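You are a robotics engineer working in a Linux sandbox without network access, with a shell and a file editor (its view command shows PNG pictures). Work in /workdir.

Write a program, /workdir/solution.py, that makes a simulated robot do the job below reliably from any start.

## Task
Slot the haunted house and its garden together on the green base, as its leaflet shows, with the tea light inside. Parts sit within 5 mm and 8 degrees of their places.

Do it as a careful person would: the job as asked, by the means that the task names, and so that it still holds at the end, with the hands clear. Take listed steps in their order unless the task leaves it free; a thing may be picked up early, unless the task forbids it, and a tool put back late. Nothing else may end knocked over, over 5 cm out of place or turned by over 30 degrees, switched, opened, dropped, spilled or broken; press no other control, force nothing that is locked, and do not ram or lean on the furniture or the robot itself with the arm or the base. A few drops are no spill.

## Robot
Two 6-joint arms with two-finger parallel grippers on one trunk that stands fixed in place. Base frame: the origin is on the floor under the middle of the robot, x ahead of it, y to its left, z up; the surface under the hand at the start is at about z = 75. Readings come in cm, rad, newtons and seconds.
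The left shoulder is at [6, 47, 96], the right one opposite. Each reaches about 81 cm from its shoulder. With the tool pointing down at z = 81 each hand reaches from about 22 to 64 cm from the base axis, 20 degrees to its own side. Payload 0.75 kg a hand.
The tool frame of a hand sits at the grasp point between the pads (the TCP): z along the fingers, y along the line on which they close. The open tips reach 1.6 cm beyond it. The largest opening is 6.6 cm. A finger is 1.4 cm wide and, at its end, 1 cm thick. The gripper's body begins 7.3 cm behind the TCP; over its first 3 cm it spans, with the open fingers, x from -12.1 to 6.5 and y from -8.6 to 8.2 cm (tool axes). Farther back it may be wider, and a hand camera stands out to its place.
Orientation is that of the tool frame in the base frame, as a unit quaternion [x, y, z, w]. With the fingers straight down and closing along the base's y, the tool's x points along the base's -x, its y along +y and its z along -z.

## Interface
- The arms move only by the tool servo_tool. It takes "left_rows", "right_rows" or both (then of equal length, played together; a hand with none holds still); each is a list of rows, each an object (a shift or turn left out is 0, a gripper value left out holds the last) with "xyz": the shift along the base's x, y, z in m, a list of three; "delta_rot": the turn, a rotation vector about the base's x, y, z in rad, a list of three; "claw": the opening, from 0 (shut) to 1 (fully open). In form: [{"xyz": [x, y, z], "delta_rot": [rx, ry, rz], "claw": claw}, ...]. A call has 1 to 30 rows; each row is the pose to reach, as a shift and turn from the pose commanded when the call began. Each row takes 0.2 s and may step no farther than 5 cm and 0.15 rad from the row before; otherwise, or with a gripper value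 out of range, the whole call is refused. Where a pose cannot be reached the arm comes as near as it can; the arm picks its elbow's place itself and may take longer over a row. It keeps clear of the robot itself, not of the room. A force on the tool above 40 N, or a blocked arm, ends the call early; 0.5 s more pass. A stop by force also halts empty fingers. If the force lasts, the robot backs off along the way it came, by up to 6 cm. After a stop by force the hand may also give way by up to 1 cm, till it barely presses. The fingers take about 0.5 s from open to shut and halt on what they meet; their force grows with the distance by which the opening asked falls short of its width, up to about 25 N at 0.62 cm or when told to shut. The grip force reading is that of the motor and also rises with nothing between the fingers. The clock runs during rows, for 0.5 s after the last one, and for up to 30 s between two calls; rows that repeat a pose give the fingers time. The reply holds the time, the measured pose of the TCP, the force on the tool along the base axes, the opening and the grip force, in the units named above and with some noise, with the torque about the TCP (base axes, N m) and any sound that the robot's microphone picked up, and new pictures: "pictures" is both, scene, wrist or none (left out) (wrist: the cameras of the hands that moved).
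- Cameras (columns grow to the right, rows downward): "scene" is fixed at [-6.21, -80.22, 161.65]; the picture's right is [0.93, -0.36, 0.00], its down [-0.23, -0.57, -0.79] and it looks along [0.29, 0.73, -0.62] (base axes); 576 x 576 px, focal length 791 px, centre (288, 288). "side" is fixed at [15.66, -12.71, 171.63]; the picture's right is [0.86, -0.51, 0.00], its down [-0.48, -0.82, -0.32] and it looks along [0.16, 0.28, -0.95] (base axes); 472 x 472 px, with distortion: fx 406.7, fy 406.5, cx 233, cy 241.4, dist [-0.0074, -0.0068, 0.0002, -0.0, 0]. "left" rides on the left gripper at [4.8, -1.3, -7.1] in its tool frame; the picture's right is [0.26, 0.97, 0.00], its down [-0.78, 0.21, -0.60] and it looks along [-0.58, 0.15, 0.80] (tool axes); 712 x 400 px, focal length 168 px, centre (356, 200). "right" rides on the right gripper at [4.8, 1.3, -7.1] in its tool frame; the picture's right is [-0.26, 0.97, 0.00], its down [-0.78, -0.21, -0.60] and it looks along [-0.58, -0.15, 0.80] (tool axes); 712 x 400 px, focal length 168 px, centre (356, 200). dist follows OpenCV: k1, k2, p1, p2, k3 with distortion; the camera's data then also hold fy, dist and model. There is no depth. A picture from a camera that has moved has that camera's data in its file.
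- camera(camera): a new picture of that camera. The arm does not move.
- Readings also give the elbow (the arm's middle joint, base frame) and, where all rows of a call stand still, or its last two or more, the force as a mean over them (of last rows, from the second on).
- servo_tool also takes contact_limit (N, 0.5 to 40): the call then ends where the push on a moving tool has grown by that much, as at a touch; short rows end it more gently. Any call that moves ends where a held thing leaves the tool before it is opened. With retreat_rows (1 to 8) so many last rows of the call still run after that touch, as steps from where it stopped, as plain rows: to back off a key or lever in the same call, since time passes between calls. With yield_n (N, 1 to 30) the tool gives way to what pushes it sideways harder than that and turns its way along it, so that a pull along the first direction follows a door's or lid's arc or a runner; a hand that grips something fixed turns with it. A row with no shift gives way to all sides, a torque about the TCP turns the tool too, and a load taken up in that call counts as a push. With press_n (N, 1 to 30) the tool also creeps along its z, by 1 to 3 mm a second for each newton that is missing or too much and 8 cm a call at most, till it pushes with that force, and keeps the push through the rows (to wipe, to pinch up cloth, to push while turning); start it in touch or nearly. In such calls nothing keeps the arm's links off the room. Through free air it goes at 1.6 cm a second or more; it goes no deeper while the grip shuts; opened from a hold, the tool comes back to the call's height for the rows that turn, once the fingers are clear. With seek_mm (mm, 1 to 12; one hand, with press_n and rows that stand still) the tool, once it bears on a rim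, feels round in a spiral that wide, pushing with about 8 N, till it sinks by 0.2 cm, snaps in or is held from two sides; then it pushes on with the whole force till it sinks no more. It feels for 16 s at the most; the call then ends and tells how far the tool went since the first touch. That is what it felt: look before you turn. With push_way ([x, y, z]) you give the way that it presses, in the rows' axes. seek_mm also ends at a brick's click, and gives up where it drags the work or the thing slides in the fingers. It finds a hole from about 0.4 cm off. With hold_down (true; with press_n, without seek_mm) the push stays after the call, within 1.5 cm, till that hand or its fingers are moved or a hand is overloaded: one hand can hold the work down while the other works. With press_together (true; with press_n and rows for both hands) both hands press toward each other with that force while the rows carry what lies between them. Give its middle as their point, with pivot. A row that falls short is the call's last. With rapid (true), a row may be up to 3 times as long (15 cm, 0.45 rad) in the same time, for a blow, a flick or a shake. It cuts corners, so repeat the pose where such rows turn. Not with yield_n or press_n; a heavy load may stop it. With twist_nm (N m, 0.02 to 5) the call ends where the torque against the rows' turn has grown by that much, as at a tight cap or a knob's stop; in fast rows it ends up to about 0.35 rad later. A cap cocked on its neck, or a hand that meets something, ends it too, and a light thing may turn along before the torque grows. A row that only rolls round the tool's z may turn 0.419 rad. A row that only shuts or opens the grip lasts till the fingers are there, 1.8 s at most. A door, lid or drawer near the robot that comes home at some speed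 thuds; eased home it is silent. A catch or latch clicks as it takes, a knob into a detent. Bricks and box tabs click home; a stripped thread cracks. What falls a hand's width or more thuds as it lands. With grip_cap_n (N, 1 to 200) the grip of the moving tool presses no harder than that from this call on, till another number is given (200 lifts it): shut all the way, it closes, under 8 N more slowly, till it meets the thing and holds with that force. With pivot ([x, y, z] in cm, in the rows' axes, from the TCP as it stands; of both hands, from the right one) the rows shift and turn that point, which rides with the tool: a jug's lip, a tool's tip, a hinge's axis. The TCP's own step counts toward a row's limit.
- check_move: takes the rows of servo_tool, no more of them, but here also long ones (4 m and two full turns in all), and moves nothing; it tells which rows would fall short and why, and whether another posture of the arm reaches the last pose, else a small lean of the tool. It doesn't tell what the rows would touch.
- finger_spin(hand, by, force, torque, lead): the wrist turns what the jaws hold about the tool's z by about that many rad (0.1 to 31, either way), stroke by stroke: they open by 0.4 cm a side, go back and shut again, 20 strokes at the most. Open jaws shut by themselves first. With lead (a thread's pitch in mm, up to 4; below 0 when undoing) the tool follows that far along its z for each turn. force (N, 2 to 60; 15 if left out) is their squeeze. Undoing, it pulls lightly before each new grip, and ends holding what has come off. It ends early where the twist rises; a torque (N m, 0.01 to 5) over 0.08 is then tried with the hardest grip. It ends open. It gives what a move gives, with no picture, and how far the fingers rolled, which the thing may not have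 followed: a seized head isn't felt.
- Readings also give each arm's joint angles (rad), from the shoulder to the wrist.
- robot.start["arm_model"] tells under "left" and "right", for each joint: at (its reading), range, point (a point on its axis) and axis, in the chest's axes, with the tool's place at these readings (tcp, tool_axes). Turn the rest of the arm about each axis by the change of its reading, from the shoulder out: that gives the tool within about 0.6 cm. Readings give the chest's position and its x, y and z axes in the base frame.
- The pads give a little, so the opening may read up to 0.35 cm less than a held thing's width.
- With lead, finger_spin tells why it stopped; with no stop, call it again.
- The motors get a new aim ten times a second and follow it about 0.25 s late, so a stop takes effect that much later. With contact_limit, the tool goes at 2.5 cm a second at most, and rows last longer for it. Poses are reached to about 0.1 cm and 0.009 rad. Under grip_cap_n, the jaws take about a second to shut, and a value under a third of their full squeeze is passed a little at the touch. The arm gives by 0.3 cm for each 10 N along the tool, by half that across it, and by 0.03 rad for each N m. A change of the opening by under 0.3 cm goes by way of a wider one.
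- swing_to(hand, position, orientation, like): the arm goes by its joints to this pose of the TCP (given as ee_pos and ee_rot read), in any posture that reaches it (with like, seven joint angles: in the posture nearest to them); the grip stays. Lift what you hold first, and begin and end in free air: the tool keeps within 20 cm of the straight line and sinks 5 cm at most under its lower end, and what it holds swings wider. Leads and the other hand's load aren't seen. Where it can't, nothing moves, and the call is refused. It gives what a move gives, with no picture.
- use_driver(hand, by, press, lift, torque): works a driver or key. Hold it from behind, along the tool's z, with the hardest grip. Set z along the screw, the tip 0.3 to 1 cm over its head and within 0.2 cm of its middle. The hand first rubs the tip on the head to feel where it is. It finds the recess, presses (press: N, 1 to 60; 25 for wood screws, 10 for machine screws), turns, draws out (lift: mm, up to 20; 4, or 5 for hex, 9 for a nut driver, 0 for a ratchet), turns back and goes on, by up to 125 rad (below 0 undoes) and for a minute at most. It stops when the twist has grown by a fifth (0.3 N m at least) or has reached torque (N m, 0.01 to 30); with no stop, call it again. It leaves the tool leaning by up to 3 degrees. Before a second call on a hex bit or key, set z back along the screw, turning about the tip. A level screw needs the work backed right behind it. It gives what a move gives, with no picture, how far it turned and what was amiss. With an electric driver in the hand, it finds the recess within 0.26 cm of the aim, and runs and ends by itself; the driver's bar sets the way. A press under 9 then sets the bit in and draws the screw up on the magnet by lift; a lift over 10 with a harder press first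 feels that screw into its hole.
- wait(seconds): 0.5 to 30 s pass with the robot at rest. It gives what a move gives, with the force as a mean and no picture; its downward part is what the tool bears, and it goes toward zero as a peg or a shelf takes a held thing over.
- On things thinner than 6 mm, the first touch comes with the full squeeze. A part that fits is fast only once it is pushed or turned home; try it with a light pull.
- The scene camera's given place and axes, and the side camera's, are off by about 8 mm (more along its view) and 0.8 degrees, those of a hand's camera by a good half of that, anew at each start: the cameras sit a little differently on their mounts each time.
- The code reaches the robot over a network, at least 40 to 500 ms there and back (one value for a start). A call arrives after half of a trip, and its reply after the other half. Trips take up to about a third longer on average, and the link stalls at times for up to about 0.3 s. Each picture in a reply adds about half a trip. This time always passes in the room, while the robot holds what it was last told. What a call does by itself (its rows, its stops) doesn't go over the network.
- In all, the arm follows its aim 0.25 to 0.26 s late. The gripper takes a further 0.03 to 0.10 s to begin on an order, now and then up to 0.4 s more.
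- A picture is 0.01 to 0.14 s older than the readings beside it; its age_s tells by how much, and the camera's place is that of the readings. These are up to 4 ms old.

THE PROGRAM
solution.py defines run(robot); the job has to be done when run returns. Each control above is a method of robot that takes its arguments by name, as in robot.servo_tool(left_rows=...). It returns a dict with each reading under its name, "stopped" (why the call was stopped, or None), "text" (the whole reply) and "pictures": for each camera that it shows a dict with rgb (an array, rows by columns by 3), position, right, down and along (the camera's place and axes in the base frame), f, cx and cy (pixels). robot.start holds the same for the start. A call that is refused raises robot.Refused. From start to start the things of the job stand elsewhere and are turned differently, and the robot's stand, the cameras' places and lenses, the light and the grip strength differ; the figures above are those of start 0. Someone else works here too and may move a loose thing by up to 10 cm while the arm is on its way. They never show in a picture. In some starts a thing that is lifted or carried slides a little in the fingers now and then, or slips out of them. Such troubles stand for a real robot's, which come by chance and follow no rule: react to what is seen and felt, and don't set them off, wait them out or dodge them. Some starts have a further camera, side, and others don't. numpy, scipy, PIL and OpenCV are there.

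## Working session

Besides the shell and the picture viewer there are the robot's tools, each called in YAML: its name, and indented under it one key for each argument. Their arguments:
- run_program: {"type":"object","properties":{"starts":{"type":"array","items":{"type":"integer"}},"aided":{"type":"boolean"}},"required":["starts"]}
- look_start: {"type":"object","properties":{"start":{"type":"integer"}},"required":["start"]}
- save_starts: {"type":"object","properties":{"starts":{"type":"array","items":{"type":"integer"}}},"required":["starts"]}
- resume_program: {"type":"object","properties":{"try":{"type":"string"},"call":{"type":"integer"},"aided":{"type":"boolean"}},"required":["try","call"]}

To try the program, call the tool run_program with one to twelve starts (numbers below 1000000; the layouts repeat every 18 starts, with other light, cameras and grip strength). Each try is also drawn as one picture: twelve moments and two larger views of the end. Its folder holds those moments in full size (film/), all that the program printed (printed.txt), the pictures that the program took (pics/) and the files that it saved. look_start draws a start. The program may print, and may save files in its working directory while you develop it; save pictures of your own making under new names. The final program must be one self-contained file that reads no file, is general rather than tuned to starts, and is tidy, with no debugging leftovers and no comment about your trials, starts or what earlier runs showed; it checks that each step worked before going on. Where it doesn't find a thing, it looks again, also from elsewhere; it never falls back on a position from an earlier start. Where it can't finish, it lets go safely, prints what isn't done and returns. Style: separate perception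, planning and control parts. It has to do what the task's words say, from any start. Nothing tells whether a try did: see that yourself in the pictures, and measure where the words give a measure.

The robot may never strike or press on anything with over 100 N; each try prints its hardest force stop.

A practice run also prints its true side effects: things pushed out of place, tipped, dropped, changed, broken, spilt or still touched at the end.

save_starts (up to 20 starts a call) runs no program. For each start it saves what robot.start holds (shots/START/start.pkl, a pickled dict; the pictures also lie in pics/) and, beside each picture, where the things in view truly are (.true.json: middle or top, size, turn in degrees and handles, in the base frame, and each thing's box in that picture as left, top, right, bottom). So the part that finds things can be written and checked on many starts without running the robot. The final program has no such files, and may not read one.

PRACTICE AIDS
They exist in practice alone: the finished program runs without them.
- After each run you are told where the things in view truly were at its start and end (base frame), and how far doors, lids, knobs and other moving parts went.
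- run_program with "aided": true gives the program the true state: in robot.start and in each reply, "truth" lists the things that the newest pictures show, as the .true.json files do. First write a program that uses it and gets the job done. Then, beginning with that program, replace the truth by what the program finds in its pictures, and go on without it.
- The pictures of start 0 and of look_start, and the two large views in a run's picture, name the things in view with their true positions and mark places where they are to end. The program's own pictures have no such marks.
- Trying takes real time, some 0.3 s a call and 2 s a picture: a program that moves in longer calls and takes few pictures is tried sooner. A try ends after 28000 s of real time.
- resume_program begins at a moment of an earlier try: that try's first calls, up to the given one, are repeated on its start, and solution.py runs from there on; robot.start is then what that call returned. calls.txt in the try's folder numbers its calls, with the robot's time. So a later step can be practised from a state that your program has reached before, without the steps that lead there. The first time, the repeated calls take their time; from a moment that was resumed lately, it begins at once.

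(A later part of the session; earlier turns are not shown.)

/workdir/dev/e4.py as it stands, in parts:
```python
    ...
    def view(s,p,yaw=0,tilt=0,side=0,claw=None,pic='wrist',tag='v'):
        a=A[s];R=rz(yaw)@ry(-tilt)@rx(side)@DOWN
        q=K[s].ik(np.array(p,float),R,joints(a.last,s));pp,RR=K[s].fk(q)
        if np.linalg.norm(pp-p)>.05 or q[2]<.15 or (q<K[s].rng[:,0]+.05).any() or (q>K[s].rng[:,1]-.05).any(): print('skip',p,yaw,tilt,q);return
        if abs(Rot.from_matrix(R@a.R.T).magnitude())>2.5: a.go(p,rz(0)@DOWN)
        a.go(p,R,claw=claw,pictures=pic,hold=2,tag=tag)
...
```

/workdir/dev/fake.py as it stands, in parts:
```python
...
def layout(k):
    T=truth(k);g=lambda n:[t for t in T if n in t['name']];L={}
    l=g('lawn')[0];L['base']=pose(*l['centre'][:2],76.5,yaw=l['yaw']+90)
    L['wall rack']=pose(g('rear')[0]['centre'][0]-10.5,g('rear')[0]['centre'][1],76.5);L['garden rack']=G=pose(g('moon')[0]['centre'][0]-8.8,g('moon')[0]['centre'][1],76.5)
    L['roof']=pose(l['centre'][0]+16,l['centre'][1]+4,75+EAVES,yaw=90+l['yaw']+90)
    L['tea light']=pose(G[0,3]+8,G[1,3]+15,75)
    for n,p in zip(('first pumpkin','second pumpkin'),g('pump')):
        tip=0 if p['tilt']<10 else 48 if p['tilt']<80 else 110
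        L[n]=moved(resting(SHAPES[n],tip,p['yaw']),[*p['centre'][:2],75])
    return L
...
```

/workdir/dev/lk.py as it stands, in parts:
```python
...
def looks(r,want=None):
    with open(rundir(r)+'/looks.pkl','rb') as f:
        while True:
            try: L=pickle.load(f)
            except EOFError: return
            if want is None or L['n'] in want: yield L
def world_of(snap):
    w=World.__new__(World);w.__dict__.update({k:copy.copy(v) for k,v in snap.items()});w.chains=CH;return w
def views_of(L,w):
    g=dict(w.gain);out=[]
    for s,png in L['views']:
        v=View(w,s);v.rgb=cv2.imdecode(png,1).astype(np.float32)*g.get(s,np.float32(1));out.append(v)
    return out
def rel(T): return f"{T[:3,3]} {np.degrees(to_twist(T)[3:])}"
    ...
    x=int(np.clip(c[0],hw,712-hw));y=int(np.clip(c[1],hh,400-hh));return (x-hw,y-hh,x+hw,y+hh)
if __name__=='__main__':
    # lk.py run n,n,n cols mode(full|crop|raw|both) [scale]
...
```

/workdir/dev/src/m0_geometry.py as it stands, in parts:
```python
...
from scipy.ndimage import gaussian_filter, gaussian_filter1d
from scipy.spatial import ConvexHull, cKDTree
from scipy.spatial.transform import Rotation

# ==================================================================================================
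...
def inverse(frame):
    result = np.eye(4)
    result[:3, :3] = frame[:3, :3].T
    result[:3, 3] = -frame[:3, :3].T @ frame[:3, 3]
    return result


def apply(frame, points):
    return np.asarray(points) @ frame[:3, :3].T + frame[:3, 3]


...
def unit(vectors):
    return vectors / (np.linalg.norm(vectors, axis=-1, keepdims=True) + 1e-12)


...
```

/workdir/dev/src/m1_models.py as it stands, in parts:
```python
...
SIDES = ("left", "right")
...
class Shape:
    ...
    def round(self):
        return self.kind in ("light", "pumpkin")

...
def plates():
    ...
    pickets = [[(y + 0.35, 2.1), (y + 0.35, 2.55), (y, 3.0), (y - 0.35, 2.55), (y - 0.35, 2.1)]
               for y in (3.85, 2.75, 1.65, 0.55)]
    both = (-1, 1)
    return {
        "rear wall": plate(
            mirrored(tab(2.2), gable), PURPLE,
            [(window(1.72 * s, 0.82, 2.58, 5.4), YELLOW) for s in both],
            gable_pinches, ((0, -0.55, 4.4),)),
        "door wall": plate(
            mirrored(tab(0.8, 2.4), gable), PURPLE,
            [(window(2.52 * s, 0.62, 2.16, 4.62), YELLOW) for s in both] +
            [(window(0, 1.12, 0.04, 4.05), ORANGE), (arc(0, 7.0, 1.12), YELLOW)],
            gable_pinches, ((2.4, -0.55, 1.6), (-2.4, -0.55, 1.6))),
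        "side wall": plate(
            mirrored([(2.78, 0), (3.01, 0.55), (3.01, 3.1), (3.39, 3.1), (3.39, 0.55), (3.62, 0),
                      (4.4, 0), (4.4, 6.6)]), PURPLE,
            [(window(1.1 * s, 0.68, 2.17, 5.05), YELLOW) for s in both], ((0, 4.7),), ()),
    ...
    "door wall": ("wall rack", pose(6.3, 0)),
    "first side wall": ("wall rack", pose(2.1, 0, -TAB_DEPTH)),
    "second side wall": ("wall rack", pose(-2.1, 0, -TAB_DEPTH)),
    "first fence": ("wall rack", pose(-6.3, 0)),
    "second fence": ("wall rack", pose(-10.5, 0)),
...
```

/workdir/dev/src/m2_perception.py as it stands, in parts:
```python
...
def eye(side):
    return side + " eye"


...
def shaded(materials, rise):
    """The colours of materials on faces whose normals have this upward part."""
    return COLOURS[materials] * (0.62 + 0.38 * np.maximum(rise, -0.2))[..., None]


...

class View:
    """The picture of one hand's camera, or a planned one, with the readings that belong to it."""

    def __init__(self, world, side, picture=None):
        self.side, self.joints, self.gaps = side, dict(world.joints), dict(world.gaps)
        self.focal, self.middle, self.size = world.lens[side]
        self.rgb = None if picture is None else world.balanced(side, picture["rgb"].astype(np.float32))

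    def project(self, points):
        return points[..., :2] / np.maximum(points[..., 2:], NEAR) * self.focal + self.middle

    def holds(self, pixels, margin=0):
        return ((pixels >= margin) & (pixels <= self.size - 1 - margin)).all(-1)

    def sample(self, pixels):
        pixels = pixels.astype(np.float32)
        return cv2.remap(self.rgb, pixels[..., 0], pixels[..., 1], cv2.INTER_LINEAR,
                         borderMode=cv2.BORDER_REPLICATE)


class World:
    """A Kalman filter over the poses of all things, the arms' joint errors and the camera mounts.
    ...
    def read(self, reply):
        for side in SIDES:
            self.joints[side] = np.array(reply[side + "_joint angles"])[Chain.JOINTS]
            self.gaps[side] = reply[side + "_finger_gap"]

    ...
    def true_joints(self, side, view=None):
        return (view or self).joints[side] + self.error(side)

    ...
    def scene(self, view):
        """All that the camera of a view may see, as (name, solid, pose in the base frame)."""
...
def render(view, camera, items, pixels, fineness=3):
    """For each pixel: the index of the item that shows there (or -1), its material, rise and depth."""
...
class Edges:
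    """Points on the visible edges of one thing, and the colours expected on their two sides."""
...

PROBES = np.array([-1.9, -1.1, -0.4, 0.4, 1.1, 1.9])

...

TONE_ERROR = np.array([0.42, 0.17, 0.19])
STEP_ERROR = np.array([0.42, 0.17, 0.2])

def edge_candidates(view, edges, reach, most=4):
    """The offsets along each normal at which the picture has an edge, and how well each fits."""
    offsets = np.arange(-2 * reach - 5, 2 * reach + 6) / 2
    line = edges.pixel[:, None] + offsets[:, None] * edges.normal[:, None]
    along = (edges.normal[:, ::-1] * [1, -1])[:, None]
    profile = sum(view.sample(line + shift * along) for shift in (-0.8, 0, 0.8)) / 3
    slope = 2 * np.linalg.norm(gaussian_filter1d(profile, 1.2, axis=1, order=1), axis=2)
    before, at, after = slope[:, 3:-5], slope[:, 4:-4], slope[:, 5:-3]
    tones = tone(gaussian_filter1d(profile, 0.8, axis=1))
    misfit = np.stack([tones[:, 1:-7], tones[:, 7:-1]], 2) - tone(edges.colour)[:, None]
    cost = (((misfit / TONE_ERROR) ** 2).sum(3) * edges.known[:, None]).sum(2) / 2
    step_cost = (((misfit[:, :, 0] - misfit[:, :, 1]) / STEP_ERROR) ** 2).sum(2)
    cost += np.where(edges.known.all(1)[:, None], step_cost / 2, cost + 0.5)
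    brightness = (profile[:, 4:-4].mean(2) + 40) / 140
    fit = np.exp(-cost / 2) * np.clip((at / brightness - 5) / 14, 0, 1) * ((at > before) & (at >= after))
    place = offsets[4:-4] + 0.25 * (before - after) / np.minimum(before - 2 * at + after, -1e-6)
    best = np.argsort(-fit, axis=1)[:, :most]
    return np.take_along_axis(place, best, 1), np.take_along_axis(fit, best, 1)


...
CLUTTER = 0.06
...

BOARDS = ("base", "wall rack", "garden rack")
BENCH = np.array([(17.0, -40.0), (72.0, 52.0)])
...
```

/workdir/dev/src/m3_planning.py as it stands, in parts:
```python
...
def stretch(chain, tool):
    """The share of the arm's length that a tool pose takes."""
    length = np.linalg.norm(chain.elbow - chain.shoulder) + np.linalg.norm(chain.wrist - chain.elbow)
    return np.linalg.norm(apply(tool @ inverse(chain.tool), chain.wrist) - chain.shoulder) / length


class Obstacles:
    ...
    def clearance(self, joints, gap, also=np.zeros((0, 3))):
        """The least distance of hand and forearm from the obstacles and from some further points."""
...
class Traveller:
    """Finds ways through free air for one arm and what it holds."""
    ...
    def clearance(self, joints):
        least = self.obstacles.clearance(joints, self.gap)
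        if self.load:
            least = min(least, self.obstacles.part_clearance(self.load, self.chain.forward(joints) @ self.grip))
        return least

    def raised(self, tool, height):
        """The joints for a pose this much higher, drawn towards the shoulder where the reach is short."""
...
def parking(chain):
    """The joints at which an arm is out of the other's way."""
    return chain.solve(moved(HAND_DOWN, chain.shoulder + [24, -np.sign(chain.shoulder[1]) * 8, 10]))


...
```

View /workdir/dev/a.png

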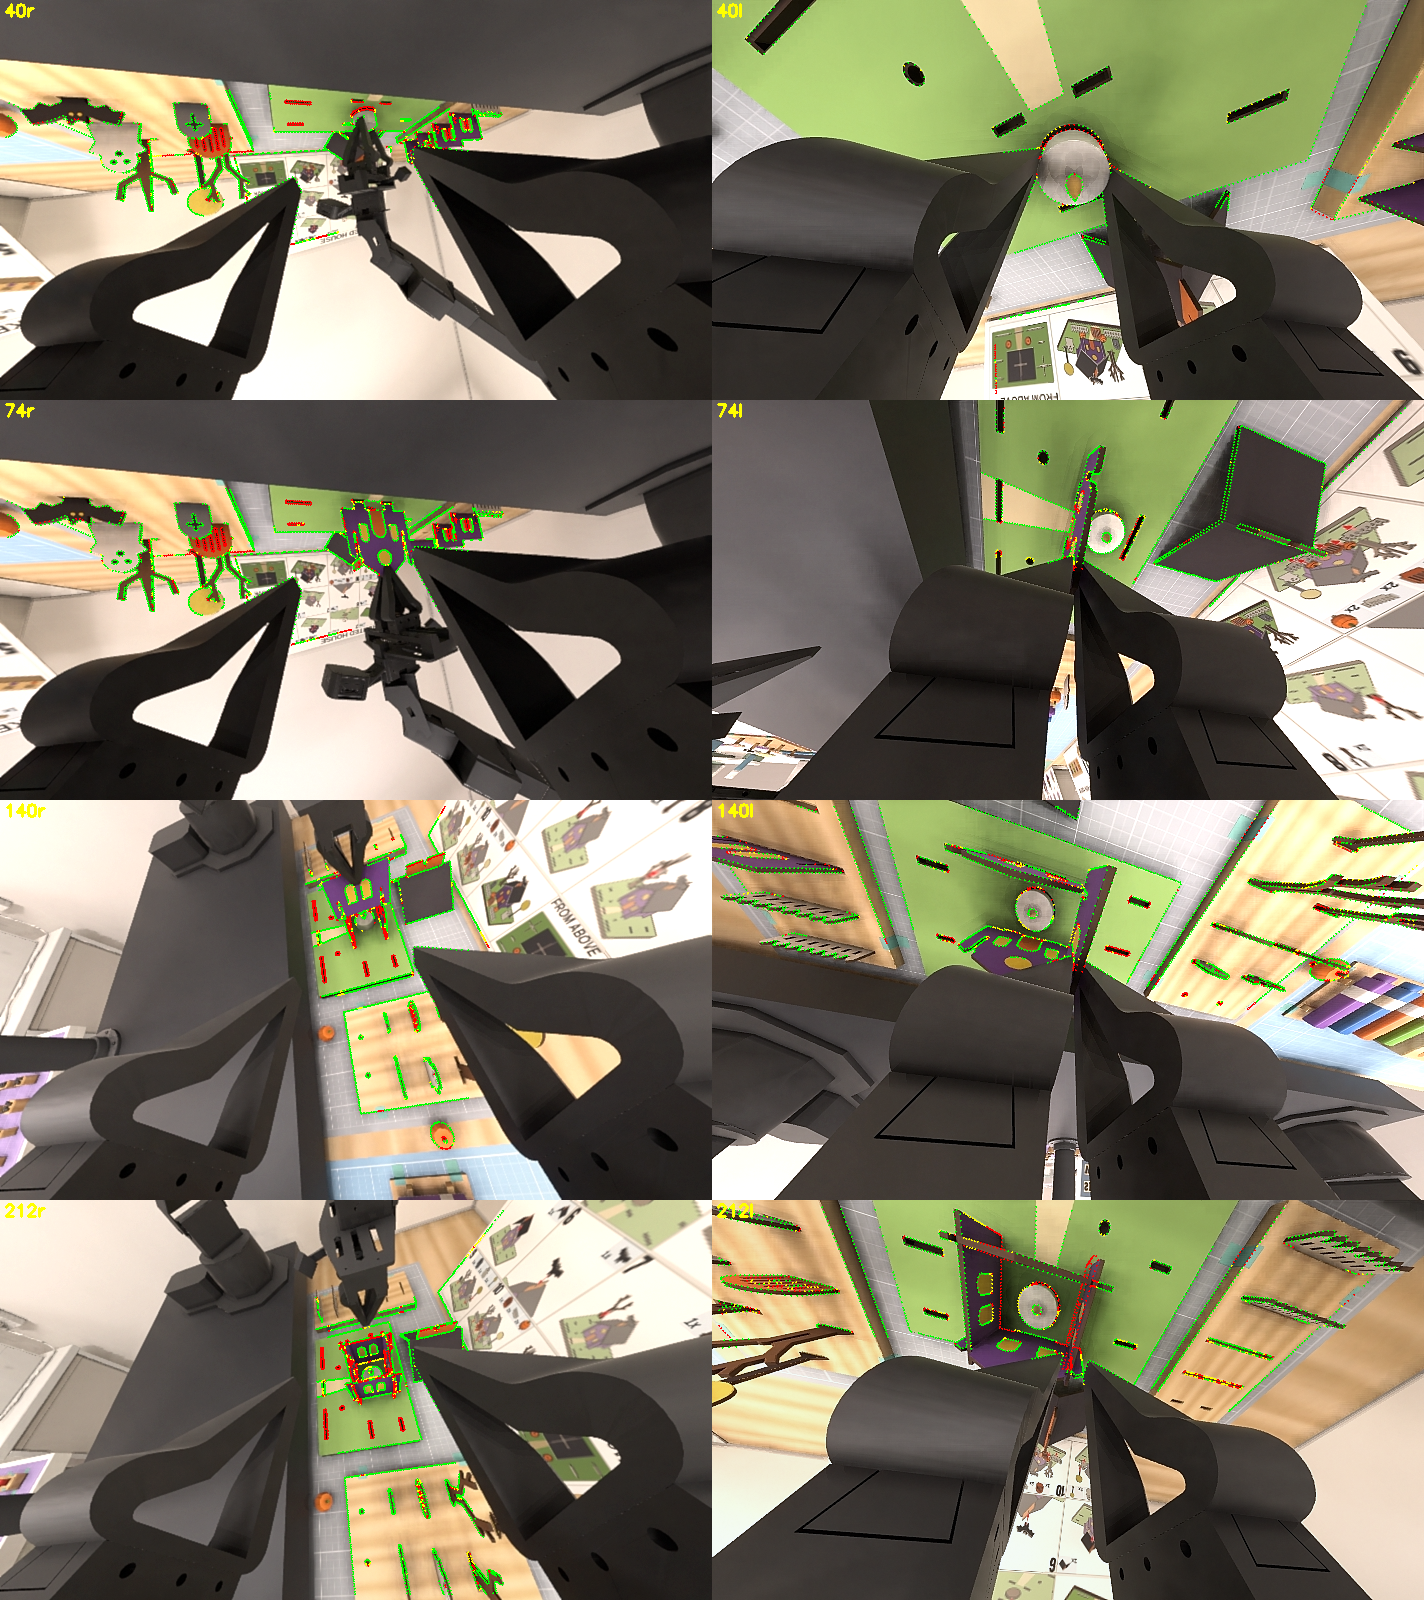

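```bash
cd /workdir; python3 dev/lk.py 10 140r,212r,212l,153l 2 both 4
```

```text
(no output)
```

View /workdir/dev/a.png

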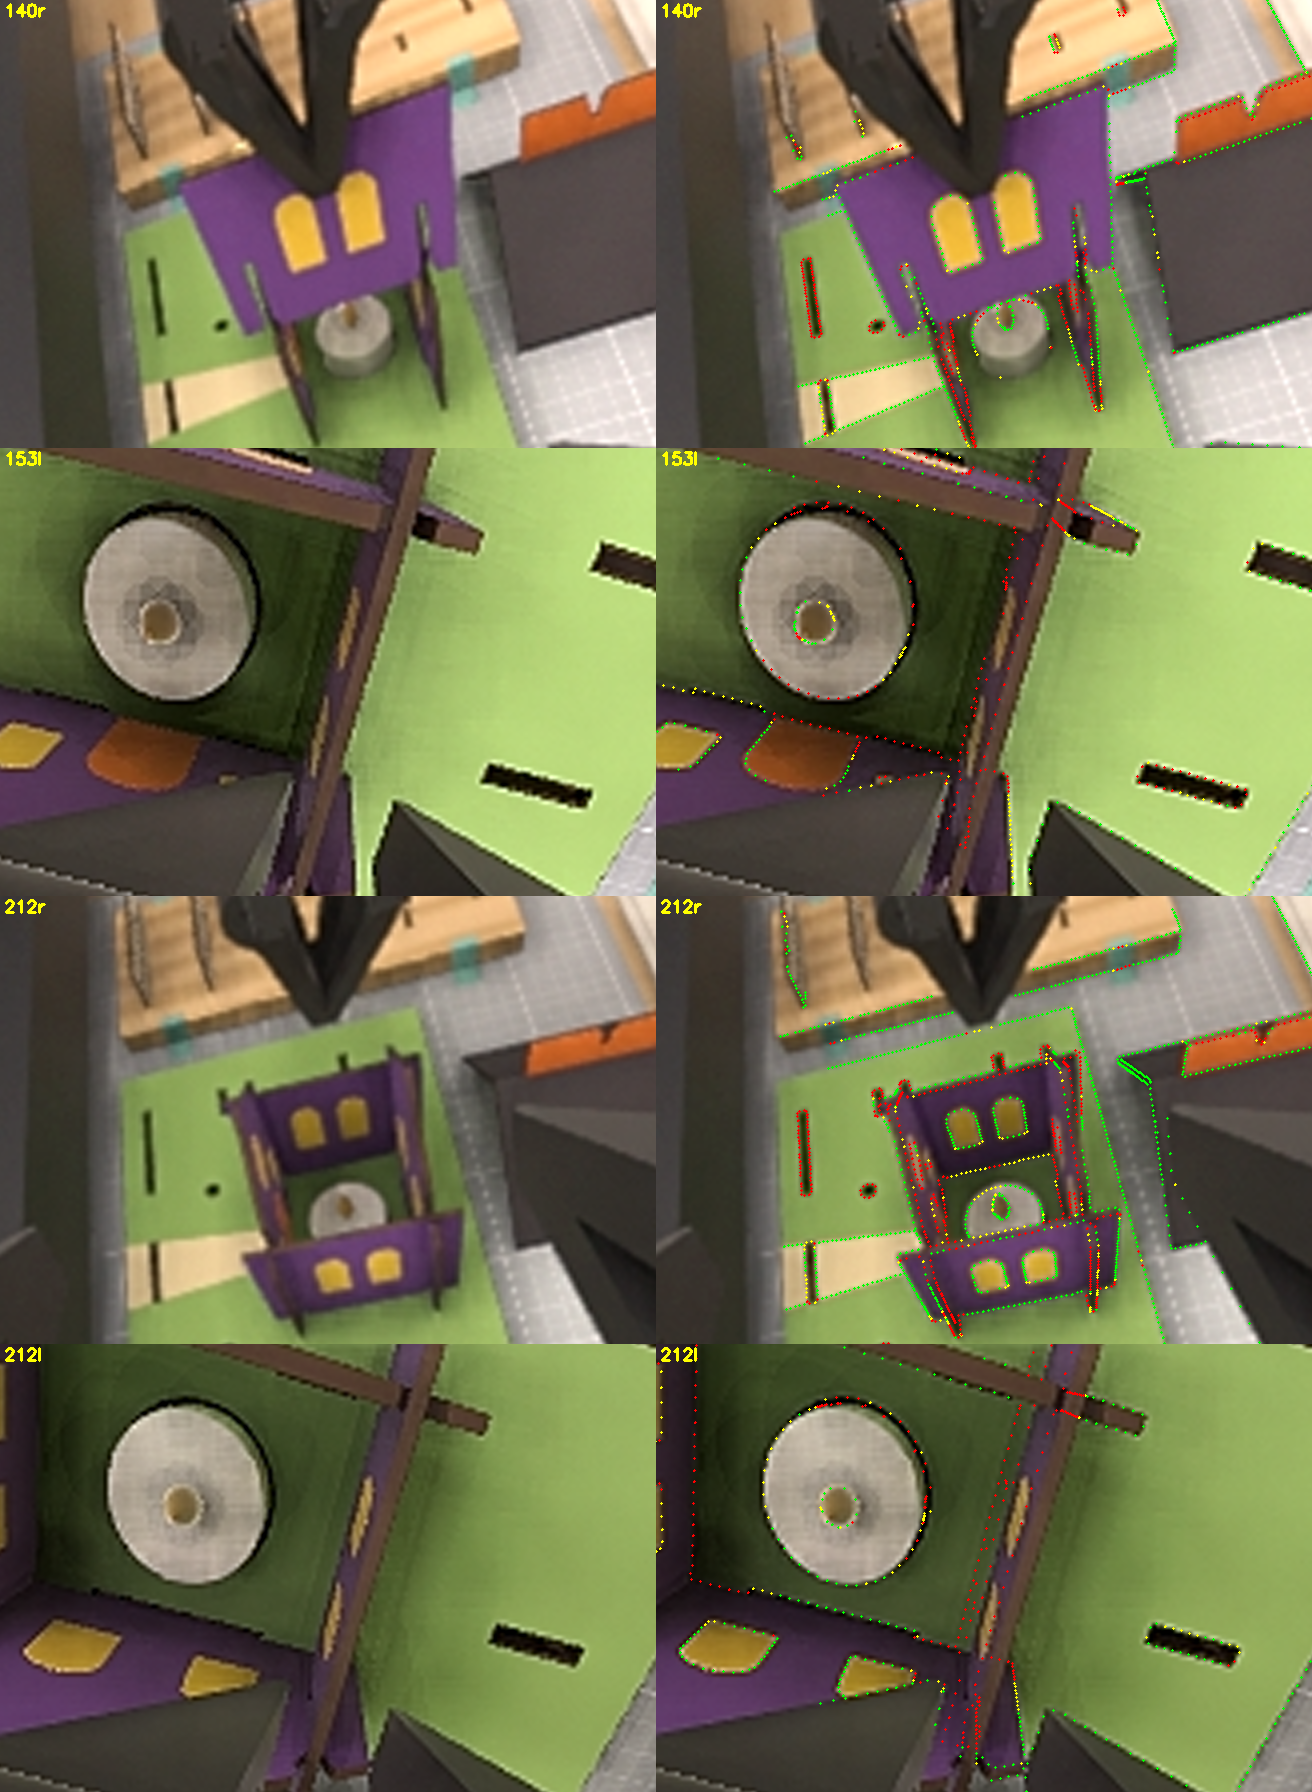

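```bash
cd /workdir; cat > dev/b1.py <<'EOF'
import sys;sys.path.insert(0,'dev')
from lk import *
for k in range(18):
    st=pickle.load(open(f'shots/{k}/start.pkl','rb'));st['arm_model']=model;w=World(st);o=[]
    for s in SIDES:
        v=View(w,s,st['pictures'][s]);g=v.rgb.mean(2)
        a=cv2.GaussianBlur(g,(0,0),.6);b=cv2.GaussianBlur(g,(0,0),2.0)
        ga=np.hypot(*np.gradient(a));gb=np.hypot(*np.gradient(b))
        m=(gb>np.percentile(gb,97))&(ga>=cv2.dilate(ga,np.ones((3,3)))*.9)
        r=np.percentile((ga/gb)[m],30);s2=(4-.36*r*r)/(r*r-1)
        n=np.median(np.abs(g-cv2.blur(g,(3,3))))
        o.append(f"{s} sigma {np.sqrt(s2):.2f} noise {n:.2f} gain {w.gain.get(s)} f {v.focal}")
    print(k,*o)
EOF
python3 dev/b1.py
```

```text
0 left sigma 0.68 noise 0.53 gain [0.94 0.9  0.83] f 168.5 right sigma 0.50 noise 0.98 gain [1.07 1.06 1.04] f 168.5
1 left sigma 0.49 noise 0.61 gain [0.96 0.91 0.83] f 168.5 right sigma 0.90 noise 0.66 gain [1.03 0.99 0.93] f 168.5
2 left sigma 0.69 noise 0.53 gain [0.97 0.96 0.91] f 168.5 right sigma 0.52 noise 0.70 gain [0.92 0.87 0.83] f 168.5
3 left sigma 0.88 noise 0.41 gain [0.79 0.75 0.69] f 168.5 right sigma 0.70 noise 0.67 gain [1.   0.95 0.9 ] f 168.5
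4 left sigma 1.11 noise 0.45 gain [0.86 0.81 0.77] f 168.5 right sigma 0.87 noise 0.69 gain [1.06 1.02 1.  ] f 168.5
5 left sigma 1.04 noise 0.39 gain [0.69 0.72 0.71] f 168.5 right sigma 0.71 noise 0.78 gain None f 168.5
6 left sigma 0.44 noise 0.64 gain [0.94 0.97 0.97] f 168.5 right sigma 0.75 noise 0.72 gain [1.03 1.02 1.  ] f 168.5
7 left sigma 0.63 noise 0.44 gain [0.79 0.74 0.67] f 168.5 right sigma 0.46 noise 0.87 gain [1.18 1.14 1.13] f 168.5
8 left sigma 0.65 noise 0.46 gain [0.86 0.83 0.76] f 168.5 right sigma 0.71 noise 0.61 gain [0.88 0.81 0.74] f 168.5
9 left sigma 0.70 noise 0.47 gain [0.84 0.8  0.74] f 168.5 right sigma 0.83 noise 0.56 gain [0.91 0.83 0.77] f 168.5
10 left sigma 0.51 noise 0.63 gain [0.97 0.92 0.85] f 168.5 right sigma 0.60 noise 0.76 gain [0.95 0.87 0.79] f 168.5
11 left sigma 0.58 noise 0.43 gain [0.78 0.72 0.65] f 168.5 right sigma 0.60 noise 0.73 gain [0.93 0.9  0.86] f 168.5
12 left sigma 0.62 noise 0.56 gain [0.95 0.96 0.95] f 168.5 right sigma 0.94 noise 0.69 gain [1.01 0.98 0.97] f 168.5
13 left sigma 0.94 noise 0.45 gain [0.85 0.83 0.79] f 168.5 right sigma 0.58 noise 0.73 gain [1.02 0.97 0.94] f 168.5
14 left sigma 0.61 noise 0.45 gain [0.77 0.74 0.69] f 168.5 right sigma 0.93 noise 0.74 gain None f 168.5
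15 left sigma 0.70 noise 0.51 gain [0.87 0.86 0.79] f 168.5 right sigma 0.53 noise 0.84 gain [1.06 0.98 0.95] f 168.5
16 left sigma 1.02 noise 0.38 gain [0.73 0.69 0.62] f 168.5 right sigma 0.77 noise 0.78 gain None f 168.5
17 left sigma 0.87 noise 0.51 gain [0.94 0.87 0.79] f 168.5 right sigma 0.84 noise 0.70 gain [1.09 1.04 1.  ] f 168.5
```

```bash
cd /workdir; git init -q . 2>/dev/null; printf 'runs\nshots\npics\nstart0\n*.png\n*.pkl\n__pycache__\n' > .gitignore; git add -A >/dev/null 2>&1; git commit -qm "first working house" 2>&1 | tail -1
cat > dev/b2.py <<'EOF'
import sys;sys.path.insert(0,'dev')
from lk import *
from collections import defaultdict
def share(v,e,off):
    e=replace(e,pixel=e.pixel+off)
    pl,ft=edge_candidates(v,e,3);p=ft*np.exp(-.5*(pl/.55)**2);m=p.sum(1);k=m/(m+CLUTTER)
    return k@e.weight/e.weight.sum(), (k*e.weight)@((p*pl**2).sum(1)/(m+1e-9))/((k*e.weight).sum()+1e-9)
def evaluate(run,step=3,extra=0):
    R=defaultdict(list)
    for i,L in enumerate(looks(run)):
        if i%step or i<2: continue
        w=world_of(L['after'])
        for v in views_of(L,w):
            if extra: v.rgb=cv2.GaussianBlur(v.rgb,(0,0),extra)
            if 'blur_of' in eng.__dict__: v.blur=blur_of(v.rgb)
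            for n in ['base','wall rack','garden rack','roof','tea light','door wall','first side wall','first fence','gate','bat','moon','first pumpkin']:
                e=visible_edges(w,v,n)
                if e.weight.sum()<10: continue
                R[n,v.side].append((e.weight.sum(),*share(v,e,0),np.mean([share(v,e,np.array(o))[0] for o in((6,5),(-5,7),(-7,-4))])))
    for n in dict.fromkeys(k[0] for k in R):
        print('%16s'%n,*['%s n%3d amount %4.0f true %.2f (p10 %.2f) rms %.2f false %.2f |'%(s[0],len(a),a[:,0].mean(),a[:,1].mean(),np.percentile(a[:,1],10),a[:,2].mean()**.5,a[:,3].mean()) for s in SIDES if len(a:=np.array(R[n,s]))])
if __name__=='__main__': evaluate(sys.argv[1],2,float(sys.argv[2]))
EOF
python3 dev/b2.py 10 0; python3 dev/b2.py 10 0.85
python3 - <<'EOF'
import re
p='/workdir/dev/src/m2_perception.py';s=open(p).read()
a=s.index("PROBES = np.array");b=s.index("TONE_ERROR =")
s=s[:a]+'''PROBES = np.array([-3.4, -2.6, -1.85, -1.1, -0.4, 0.4, 1.1, 1.85, 2.6, 3.4])
BORDERS = (PROBES[1:] + PROBES[:-1]) / 2
INSIDE = len(PROBES) // 2 - 1


def blurred_edges(colour, blur):
    """From the colours at the probes: where an edge shows through the blur, its contrast, and the
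    shares that the probes have in the colours to its two sides."""
    offsets, steps = np.linspace(-1, 1, 21), np.diff(colour, axis=1)
    slope = np.exp(-0.5 * ((offsets[:, None] - BORDERS) / blur) ** 2) @ steps
    peak = np.linalg.norm(slope, axis=2).argmax(1)
    steepest = slope[np.arange(len(peak)), peak]
    contrast = np.linalg.norm(steepest, axis=1)
    contrast *= (abs(offsets[peak]) < 0.95) & ((steepest * steps[:, INSIDE]).sum(1) > 0.45 * contrast ** 2)
    flanks = offsets[peak, None, None] + [[-1.5], [1.5]]
    return offsets[peak], contrast, np.diff(ndtr((np.r_[-99, BORDERS, 99] - flanks) / blur))


def visible_edges(world, view, name):
    """Where the model expects clear edges of a thing; `rows` tells how its twist shifts each."""
    items, camera = world.scene(view), world.frame(eye(view.side), view)
    to_camera, pieces = inverse(camera), []
    for index, (owner, solid, frame) in enumerate(items):
        if owner == name and solid.material[0] != HIDDEN:
            relative = to_camera @ frame
            facing = solid.normal @ inverse(relative)[:3, 3] > solid.offset
            chosen = facing[solid.edge_face] & (solid.material[solid.edge_face] != OPEN)
            pieces.append(np.c_[apply(relative, solid.edge_point[chosen]),
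                                solid.edge_step[chosen] @ relative[:3, :3].T,
                                solid.material[solid.edge_face[chosen]], np.full(chosen.sum(), index)])
    table = np.concatenate(pieces)
    table = table[(table[:, 2] > 1.5) & view.holds(view.project(table[:, :3]), 5)]
    point, step, (own_material, own_item) = table[:, :3], table[:, 3:6], table[:, 6:].T
    pixel = view.project(point)
    run = view.project(point + step / 2) - view.project(point - step / 2)
    normal = unit(np.c_[-run[:, 1], run[:, 0]])
    probes = pixel[:, None] + PROBES[:, None] * normal[:, None]
    item, material, rise, _ = (found.reshape(-1, len(PROBES))
                               for found in render(view, camera, items, probes.reshape(-1, 2)))
    material = np.where(material == PAPER, OPEN, material) if name != "leaflet" else material
    colour = shaded(material, rise)
    bias, contrast, blend = blurred_edges(colour, view.blur)
    good = ((item[:, INSIDE] == own_item) & (material[:, INSIDE] == own_material) & (contrast > 22) &
            (material[:, INSIDE] != material[:, INSIDE + 1]) & (material[:, 1:-1] != HIDDEN).all(1))
    pull = np.c_[normal * view.focal, -(normal * (pixel - view.middle)).sum(1)] / point[:, 2:]
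    to_thing = inverse(world.frame(name, view)) @ camera
    pull = pull @ to_thing[:3, :3].T
    rows = np.c_[pull, np.cross(apply(to_thing, point), pull)]
    weight = np.minimum(np.linalg.norm(run, axis=1) / 3, 2) * np.clip(contrast / 80, 0.3, 1)
    known = (blend * (material != OPEN)[:, None]).sum(2) > 0.7
    return Edges(*(column[good] for column in (
        pixel + bias[:, None] * normal, normal, rows, weight, blend @ colour, known)))


'''+s[b:]
s=s.replace('''class View:
''','''def blur_of(rgb):
    """The width in pixels of a sharp edge in this picture, as the search for edges will see it."""
    fine, coarse = (np.hypot(*np.gradient(cv2.GaussianBlur(rgb.mean(2), (0, 0), width))) for width in (0.6, 2))
    ridges = (coarse > np.percentile(coarse, 97)) & (fine >= 0.9 * cv2.dilate(fine, np.ones((3, 3))))
    ratio = np.percentile(fine[ridges] / coarse[ridges], 30)
    return float(np.clip(np.sqrt((4 - 0.6 ** 2) / max(ratio ** 2 - 1, 1)), 0.7, 1.4))


class View:
''')
s=s.replace('''picture["rgb"].astype(np.float32))
''','''picture["rgb"].astype(np.float32))
        self.blur = 1.0 if picture is None else blur_of(self.rgb)
''')
open(p,'w').write(s)
p='/workdir/dev/src/m0_geometry.py';s=open(p).read()
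s=s.replace("from scipy.spatial import ConvexHull, cKDTree\nfrom scipy.spatial.transform import Rotation\n","from scipy.spatial import cKDTree\nfrom scipy.spatial.transform import Rotation\nfrom scipy.special import ndtr\n")
open(p,'w').write(s)
p='/workdir/dev/lk.py';s=open(p).read()
s=s.replace("np.float32(1));out.append(v)","np.float32(1));v.blur=blur_of(v.rgb);out.append(v)")
open(p,'w').write(s)
EOF
python3 dev/b2.py 10 0; python3 dev/b2.py 10 0.85
```

```text
bash: line 87: git: command not found
            base l n 25 amount  248 true 0.76 (p10 0.73) rms 0.34 false 0.09 | r n 18 amount  126 true 0.55 (p10 0.40) rms 0.26 false 0.02 |
     garden rack l n 18 amount  188 true 0.76 (p10 0.72) rms 0.35 false 0.20 | r n 14 amount  123 true 0.81 (p10 0.75) rms 0.26 false 0.13 |
            roof l n 21 amount  133 true 0.80 (p10 0.72) rms 0.35 false 0.20 | r n 18 amount   58 true 0.76 (p10 0.70) rms 0.37 false 0.13 |
       tea light l n 17 amount   55 true 0.66 (p10 0.53) rms 0.46 false 0.08 | r n  8 amount   21 true 0.74 (p10 0.59) rms 0.44 false 0.04 |
       wall rack l n 23 amount  255 true 0.70 (p10 0.60) rms 0.40 false 0.19 | r n 17 amount  106 true 0.82 (p10 0.75) rms 0.33 false 0.16 |
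       door wall l n 15 amount  165 true 0.65 (p10 0.44) rms 0.38 false 0.05 | r n 14 amount  113 true 0.46 (p10 0.29) rms 0.45 false 0.03 |
 first side wall l n 14 amount  122 true 0.64 (p10 0.51) rms 0.25 false 0.03 | r n 14 amount   66 true 0.57 (p10 0.43) rms 0.32 false 0.02 |
     first fence l n 19 amount  122 true 0.82 (p10 0.71) rms 0.28 false 0.16 | r n 13 amount   39 true 0.71 (p10 0.60) rms 0.48 false 0.15 |
            gate l n 13 amount  112 true 0.57 (p10 0.44) rms 0.29 false 0.09 | r n 14 amount   81 true 0.42 (p10 0.22) rms 0.42 false 0.02 |
             bat l n  7 amount   48 true 0.74 (p10 0.65) rms 0.33 false 0.12 | r n 14 amount   60 true 0.78 (p10 0.70) rms 0.30 false 0.04 |
            moon l n 11 amount   75 true 0.56 (p10 0.37) rms 0.34 false 0.04 | r n  8 amount   50 true 0.76 (p10 0.73) rms 0.27 false 0.07 |
   first pumpkin l n  4 amount   40 true 0.61 (p10 0.57) rms 0.40 false 0.19 | r n  7 amount   20 true 0.78 (p10 0.68) rms 0.34 false 0.20 |
            base l n 25 amount  248 true 0.76 (p10 0.71) rms 0.33 false 0.07 | r n 18 amount  126 true 0.49 (p10 0.39) rms 0.31 false 0.02 |
     garden rack l n 18 amount  188 true 0.77 (p10 0.70) rms 0.30 false 0.14 | r n 14 amount  123 true 0.77 (p10 0.66) rms 0.32 false 0.10 |
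            roof l n 21 amount  133 true 0.74 (p10 0.64) rms 0.39 false 0.13 | r n 18 amount   58 true 0.69 (p10 0.61) rms 0.40 false 0.11 |
       tea light l n 17 amount   55 true 0.69 (p10 0.58) rms 0.52 false 0.06 | r n  8 amount   21 true 0.72 (p10 0.62) rms 0.46 false 0.03 |
       wall rack l n 23 amount  255 true 0.73 (p10 0.66) rms 0.39 false 0.15 | r n 17 amount  106 true 0.79 (p10 0.73) rms 0.36 false 0.12 |
       door wall l n 15 amount  165 true 0.57 (p10 0.31) rms 0.39 false 0.03 | r n 14 amount  113 true 0.39 (p10 0.22) rms 0.44 false 0.02 |
 first side wall l n 14 amount  122 true 0.56 (p10 0.36) rms 0.23 false 0.01 | r n 14 amount   66 true 0.47 (p10 0.41) rms 0.36 false 0.02 |
     first fence l n 19 amount  122 true 0.86 (p10 0.83) rms 0.28 false 0.12 | r n 13 amount   39 true 0.50 (p10 0.37) rms 0.56 false 0.11 |
            gate l n 13 amount  112 true 0.61 (p10 0.46) rms 0.29 false 0.08 | r n 14 amount   81 true 0.35 (p10 0.22) rms 0.42 false 0.02 |
             bat l n  7 amount   48 true 0.72 (p10 0.64) rms 0.32 false 0.09 | r n 14 amount   60 true 0.73 (p10 0.63) rms 0.35 false 0.03 |
            moon l n 11 amount   75 true 0.59 (p10 0.26) rms 0.34 false 0.02 | r n  8 amount   50 true 0.74 (p10 0.70) rms 0.29 false 0.06 |
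   first pumpkin l n  4 amount   40 true 0.62 (p10 0.56) rms 0.39 false 0.12 | r n  7 amount   20 true 0.72 (p10 0.60) rms 0.35 false 0.14 |
            base l n 25 amount  242 true 0.78 (p10 0.73) rms 0.33 false 0.10 | r n 18 amount  135 true 0.70 (p10 0.61) rms 0.33 false 0.03 |
     garden rack l n 18 amount  186 true 0.76 (p10 0.72) rms 0.34 false 0.20 | r n 14 amount  120 true 0.84 (p10 0.82) rms 0.24 false 0.15 |
            roof l n 21 amount  125 true 0.83 (p10 0.78) rms 0.35 false 0.21 | r n 18 amount   48 true 0.84 (p10 0.82) rms 0.35 false 0.15 |
       tea light l n 17 amount   57 true 0.63 (p10 0.49) rms 0.46 false 0.08 | r n  8 amount   21 true 0.76 (p10 0.58) rms 0.43 false 0.05 |
       wall rack l n 23 amount  260 true 0.72 (p10 0.62) rms 0.40 false 0.20 | r n 17 amount  107 true 0.85 (p10 0.79) rms 0.32 false 0.17 |
       door wall l n 15 amount  162 true 0.74 (p10 0.62) rms 0.38 false 0.06 | r n 14 amount   92 true 0.69 (p10 0.62) rms 0.45 false 0.05 |
 first side wall l n 14 amount  121 true 0.70 (p10 0.55) rms 0.26 false 0.03 | r n 14 amount   53 true 0.80 (p10 0.77) rms 0.22 false 0.03 |
     first fence l n 19 amount  132 true 0.82 (p10 0.70) rms 0.30 false 0.20 | r n 12 amount   48 true 0.84 (p10 0.80) rms 0.41 false 0.25 |
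            gate l n 12 amount  124 true 0.72 (p10 0.66) rms 0.30 false 0.16 | r n 14 amount   71 true 0.56 (p10 0.31) rms 0.35 false 0.04 |
             bat l n  7 amount   42 true 0.77 (p10 0.72) rms 0.33 false 0.13 | r n 14 amount   50 true 0.86 (p10 0.81) rms 0.28 false 0.05 |
            moon l n 11 amount   72 true 0.65 (p10 0.49) rms 0.36 false 0.06 | r n  8 amount   49 true 0.79 (p10 0.76) rms 0.28 false 0.08 |
   first pumpkin l n  4 amount   38 true 0.66 (p10 0.63) rms 0.39 false 0.20 | r n  7 amount   20 true 0.84 (p10 0.74) rms 0.35 false 0.21 |
            base l n 25 amount  240 true 0.84 (p10 0.80) rms 0.33 false 0.08 | r n 18 amount  134 true 0.82 (p10 0.77) rms 0.36 false 0.03 |
     garden rack l n 18 amount  185 true 0.79 (p10 0.73) rms 0.29 false 0.15 | r n 14 amount  119 true 0.85 (p10 0.77) rms 0.27 false 0.14 |
            roof l n 21 amount  123 true 0.77 (p10 0.71) rms 0.38 false 0.15 | r n 18 amount   47 true 0.82 (p10 0.79) rms 0.36 false 0.13 |
       tea light l n 17 amount   57 true 0.69 (p10 0.57) rms 0.49 false 0.07 | r n  8 amount   21 true 0.79 (p10 0.68) rms 0.44 false 0.05 |
       wall rack l n 23 amount  259 true 0.78 (p10 0.71) rms 0.39 false 0.17 | r n 17 amount  106 true 0.85 (p10 0.82) rms 0.33 false 0.14 |
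       door wall l n 15 amount  155 true 0.77 (p10 0.62) rms 0.39 false 0.06 | r n 14 amount   86 true 0.70 (p10 0.60) rms 0.47 false 0.05 |
 first side wall l n 14 amount  119 true 0.72 (p10 0.52) rms 0.26 false 0.03 | r n 14 amount   51 true 0.82 (p10 0.77) rms 0.26 false 0.03 |
     first fence l n 19 amount  128 true 0.87 (p10 0.83) rms 0.28 false 0.18 | r n 11 amount   45 true 0.74 (p10 0.64) rms 0.39 false 0.23 |
            gate l n 12 amount   98 true 0.84 (p10 0.81) rms 0.25 false 0.13 | r n 14 amount   68 true 0.71 (p10 0.58) rms 0.29 false 0.07 |
             bat l n  7 amount   40 true 0.86 (p10 0.82) rms 0.31 false 0.10 | r n 14 amount   49 true 0.88 (p10 0.80) rms 0.27 false 0.04 |
            moon l n 11 amount   70 true 0.77 (p10 0.70) rms 0.33 false 0.06 | r n  8 amount   46 true 0.83 (p10 0.81) rms 0.29 false 0.08 |
   first pumpkin l n  4 amount   37 true 0.72 (p10 0.68) rms 0.39 false 0.15 | r n  7 amount   20 true 0.86 (p10 0.77) rms 0.35 false 0.14 |
```

```bash
cd /workdir; mkdir -p dev/bak; cat > dev/b3.py <<'EOF'
import sys;sys.path.insert(0,'dev')
from b2 import *
for off,te,se in((30,[.36,.14,.16],[.36,.14,.17]),(50,[.3,.11,.13],[.3,.11,.14])):
    def tone(rgb):
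        logs = np.log(np.maximum(rgb, 0) + off)
        return np.stack([logs.mean(-1), logs[..., 0] - logs[..., 1], logs[..., 2] - logs[..., 1]], -1)
    eng.tone=tone;eng.TONE_ERROR=np.array(te);eng.STEP_ERROR=np.array(se)
    print(off);evaluate(10,2,0)
EOF
python3 dev/b3.py
```

```text
30
            base l n 25 amount  242 true 0.84 (p10 0.81) rms 0.33 false 0.10 | r n 18 amount  135 true 0.73 (p10 0.65) rms 0.32 false 0.03 |
     garden rack l n 18 amount  186 true 0.76 (p10 0.71) rms 0.34 false 0.20 | r n 14 amount  120 true 0.85 (p10 0.82) rms 0.24 false 0.14 |
            roof l n 21 amount  125 true 0.84 (p10 0.79) rms 0.35 false 0.22 | r n 18 amount   48 true 0.85 (p10 0.83) rms 0.35 false 0.15 |
       tea light l n 17 amount   57 true 0.65 (p10 0.50) rms 0.45 false 0.08 | r n  8 amount   21 true 0.76 (p10 0.64) rms 0.44 false 0.05 |
       wall rack l n 23 amount  260 true 0.74 (p10 0.67) rms 0.40 false 0.19 | r n 17 amount  107 true 0.84 (p10 0.79) rms 0.32 false 0.16 |
       door wall l n 15 amount  162 true 0.76 (p10 0.64) rms 0.38 false 0.06 | r n 14 amount   92 true 0.70 (p10 0.63) rms 0.45 false 0.05 |
 first side wall l n 14 amount  121 true 0.70 (p10 0.56) rms 0.26 false 0.04 | r n 14 amount   53 true 0.82 (p10 0.80) rms 0.22 false 0.04 |
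     first fence l n 19 amount  132 true 0.86 (p10 0.77) rms 0.29 false 0.21 | r n 12 amount   48 true 0.84 (p10 0.80) rms 0.41 false 0.25 |
            gate l n 12 amount  124 true 0.80 (p10 0.71) rms 0.29 false 0.16 | r n 14 amount   71 true 0.66 (p10 0.47) rms 0.32 false 0.06 |
             bat l n  7 amount   42 true 0.83 (p10 0.77) rms 0.33 false 0.14 | r n 14 amount   50 true 0.88 (p10 0.83) rms 0.28 false 0.06 |
            moon l n 11 amount   72 true 0.70 (p10 0.64) rms 0.35 false 0.06 | r n  8 amount   49 true 0.81 (p10 0.79) rms 0.28 false 0.08 |
   first pumpkin l n  4 amount   38 true 0.71 (p10 0.66) rms 0.39 false 0.20 | r n  7 amount   20 true 0.85 (p10 0.75) rms 0.35 false 0.21 |
50
            base l n 25 amount  242 true 0.84 (p10 0.81) rms 0.33 false 0.10 | r n 18 amount  135 true 0.74 (p10 0.65) rms 0.32 false 0.02 |
     garden rack l n 18 amount  186 true 0.75 (p10 0.68) rms 0.34 false 0.18 | r n 14 amount  120 true 0.84 (p10 0.81) rms 0.24 false 0.13 |
            roof l n 21 amount  125 true 0.84 (p10 0.79) rms 0.35 false 0.21 | r n 18 amount   48 true 0.84 (p10 0.83) rms 0.35 false 0.14 |
       tea light l n 17 amount   57 true 0.63 (p10 0.45) rms 0.45 false 0.07 | r n  8 amount   21 true 0.75 (p10 0.63) rms 0.44 false 0.03 |
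       wall rack l n 23 amount  260 true 0.73 (p10 0.66) rms 0.39 false 0.18 | r n 17 amount  107 true 0.83 (p10 0.76) rms 0.32 false 0.14 |
       door wall l n 15 amount  162 true 0.75 (p10 0.62) rms 0.37 false 0.06 | r n 14 amount   92 true 0.69 (p10 0.61) rms 0.45 false 0.04 |
 first side wall l n 14 amount  121 true 0.69 (p10 0.53) rms 0.26 false 0.03 | r n 14 amount   53 true 0.80 (p10 0.78) rms 0.22 false 0.03 |
     first fence l n 19 amount  132 true 0.86 (p10 0.78) rms 0.29 false 0.20 | r n 12 amount   48 true 0.84 (p10 0.79) rms 0.41 false 0.24 |
            gate l n 12 amount  124 true 0.81 (p10 0.70) rms 0.28 false 0.14 | r n 14 amount   71 true 0.68 (p10 0.53) rms 0.31 false 0.06 |
             bat l n  7 amount   42 true 0.83 (p10 0.77) rms 0.32 false 0.14 | r n 14 amount   50 true 0.88 (p10 0.83) rms 0.28 false 0.05 |
            moon l n 11 amount   72 true 0.70 (p10 0.63) rms 0.35 false 0.05 | r n  8 amount   49 true 0.82 (p10 0.79) rms 0.27 false 0.07 |
   first pumpkin l n  4 amount   38 true 0.71 (p10 0.65) rms 0.38 false 0.19 | r n  7 amount   20 true 0.84 (p10 0.74) rms 0.35 false 0.20 |
```

```bash
cd /workdir; python3 - <<'EOF'
p='/workdir/dev/src/m2_perception.py';s=open(p).read()
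s=s.replace('''def tone(rgb):
    """Log brightness and two log colour ratios."""
    logs = np.log(np.maximum(rgb, 0) + 12)''','''def tone(rgb, black=12):
    """Log brightness and two log colour ratios; differences near the black level count little."""
    logs = np.log(np.maximum(rgb, 0) + black)''')
s=s.replace("TONE_ERROR = np.array([0.42, 0.17, 0.19])\nSTEP_ERROR = np.array([0.42, 0.17, 0.2])","TONE_ERROR = np.array([0.36, 0.14, 0.165])")
s=s.replace("STEP_ERROR","TONE_ERROR").replace("tone(gaussian_filter1d(profile, 0.8, axis=1))","tone(gaussian_filter1d(profile, 0.8, axis=1), 30)").replace("tone(edges.colour)","tone(edges.colour, 30)")
open(p,'w').write(s)
EOF
cat > dev/p1.py <<'EOF'
import sys;sys.path.insert(0,'dev')
from lk import *
w=world_of(pickle.load(open('runs/010_start6/end.pkl','rb')))
T=Traveller(w,'right');q=w.true_joints('right');print(q,rel(w.frame('right')),stretch(w.chains['right'],w.frame('right')))
g=parking(w.chains['right']);print(g)
t=time.time();print([round(T.clearance(q+(g-q)*s),1) for s in np.linspace(0,1,20)],(time.time()-t)/20)
for h in(3,6,10,15,20):
    r=T.raised(w.frame('right'),h);print(h,r, None if r is None else [round(T.clearance(r+(g-r)*s),1) for s in np.linspace(0,1,10)])
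log=pickle.load(open('runs/010_start6/log.pkl','rb'))
print(log[237]['text']);print(log[75]['text'])
EOF
python3 dev/p1.py
```

```text
[ 0.65  0.97  0.24  1.08  1.74 -1.09] [ 40.25   1.03 108.88] [-118.91   71.77   75.35] 0.9999874820161927
[ 0.32 -0.35  1.93  0.    1.56  0.32]
[np.float64(16.0), np.float64(15.9), np.float64(16.1), np.float64(16.5), np.float64(16.9), np.float64(17.6), np.float64(18.4), np.float64(18.7), np.float64(19.2), np.float64(19.9), np.float64(20.8), np.float64(21.4), np.float64(21.7), np.float64(22.2), np.float64(22.3), np.float64(21.9), np.float64(21.5), np.float64(20.9), np.float64(20.3), np.float64(19.7)] 0.0014355063438415527
3 None None
6 None None
10 None None
15 None None
20 None None
time_s: 359.5
left_ee_pos: [31.83, 16.1, 94.52]
left_ee_rot: [-0.035, 0.999, 0.012, 0.008]
left_wrist_force: [-0.3, -0.2, 0.8]
left_wrist_torque: [-0.02, 0.04, -0.04]
left_finger_gap: 0.21
left_gripper_force: 24.8
left_joint angles: [0.885, 0.211, 0.0, 1.688, -0.028, 1.251, 0.963]
left_elbow: [13.91, 37.79, 123.86]
right_ee_pos: [39.97, 1.85, 109.12]
right_ee_rot: [0.749, -0.424, -0.461, -0.214]
right_wrist_force: [-2.0, -1.6, 1.5]
right_wrist_torque: [-0.02, -0.01, -0.1]
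right_finger_gap: 6.61
right_gripper_force: 0.1
right_joint angles: [0.665, 0.969, 0.0, 0.236, 1.08, 1.709, -1.148]
right_elbow: [28.23, -29.87, 108.13]
right hand out of reach, approached as far as the arm can: row 6 (row 6: the arm is stretched; short by 0.3 cm and 0.052 rad)
right joints allow a turn about the tool's z of: [4.189, -1.92]
chest position: [0.12, 0.08, 96.05]
chest axes: [[1.0, 0.0, 0.0], [0.0, 1.0, 0.0], [0.0, 0.0, 1.0]]
time_s: 127.8
left_ee_pos: [28.33, 16.13, 86.3]
left_ee_rot: [0.682, 0.731, 0.007, 0.002]
left_wrist_force: [0.7, 1.2, 11.0]
left_wrist_torque: [0.23, 0.2, -0.06]
left_finger_gap: 0.19
left_gripper_force: 24.8
left_joint angles: [0.951, 0.264, 0.0, 1.92, -0.019, 0.958, -0.539]
left_elbow: [14.14, 36.02, 123.44]
right_ee_pos: [15.25, 5.68, 90.18]
right_ee_rot: [-0.285, 0.853, 0.118, 0.421]
right_wrist_force: [0.7, -0.4, 0.0]
right_wrist_torque: [0.03, 0.0, 0.0]
right_finger_gap: 6.61
right_gripper_force: 0.0
right_joint angles: [1.656, 0.49, 0.0, 1.688, -1.171, 0.84, 1.794]
right_elbow: [4.14, -27.82, 119.71]
left joints allow a turn about the tool's z of: [2.443, -3.491]
chest position: [0.11, 0.08, 96.05]
chest axes: [[1.0, 0.0, 0.0001], [0.0, 1.0, 0.0], [-0.0001, 0.0, 1.0]]
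```

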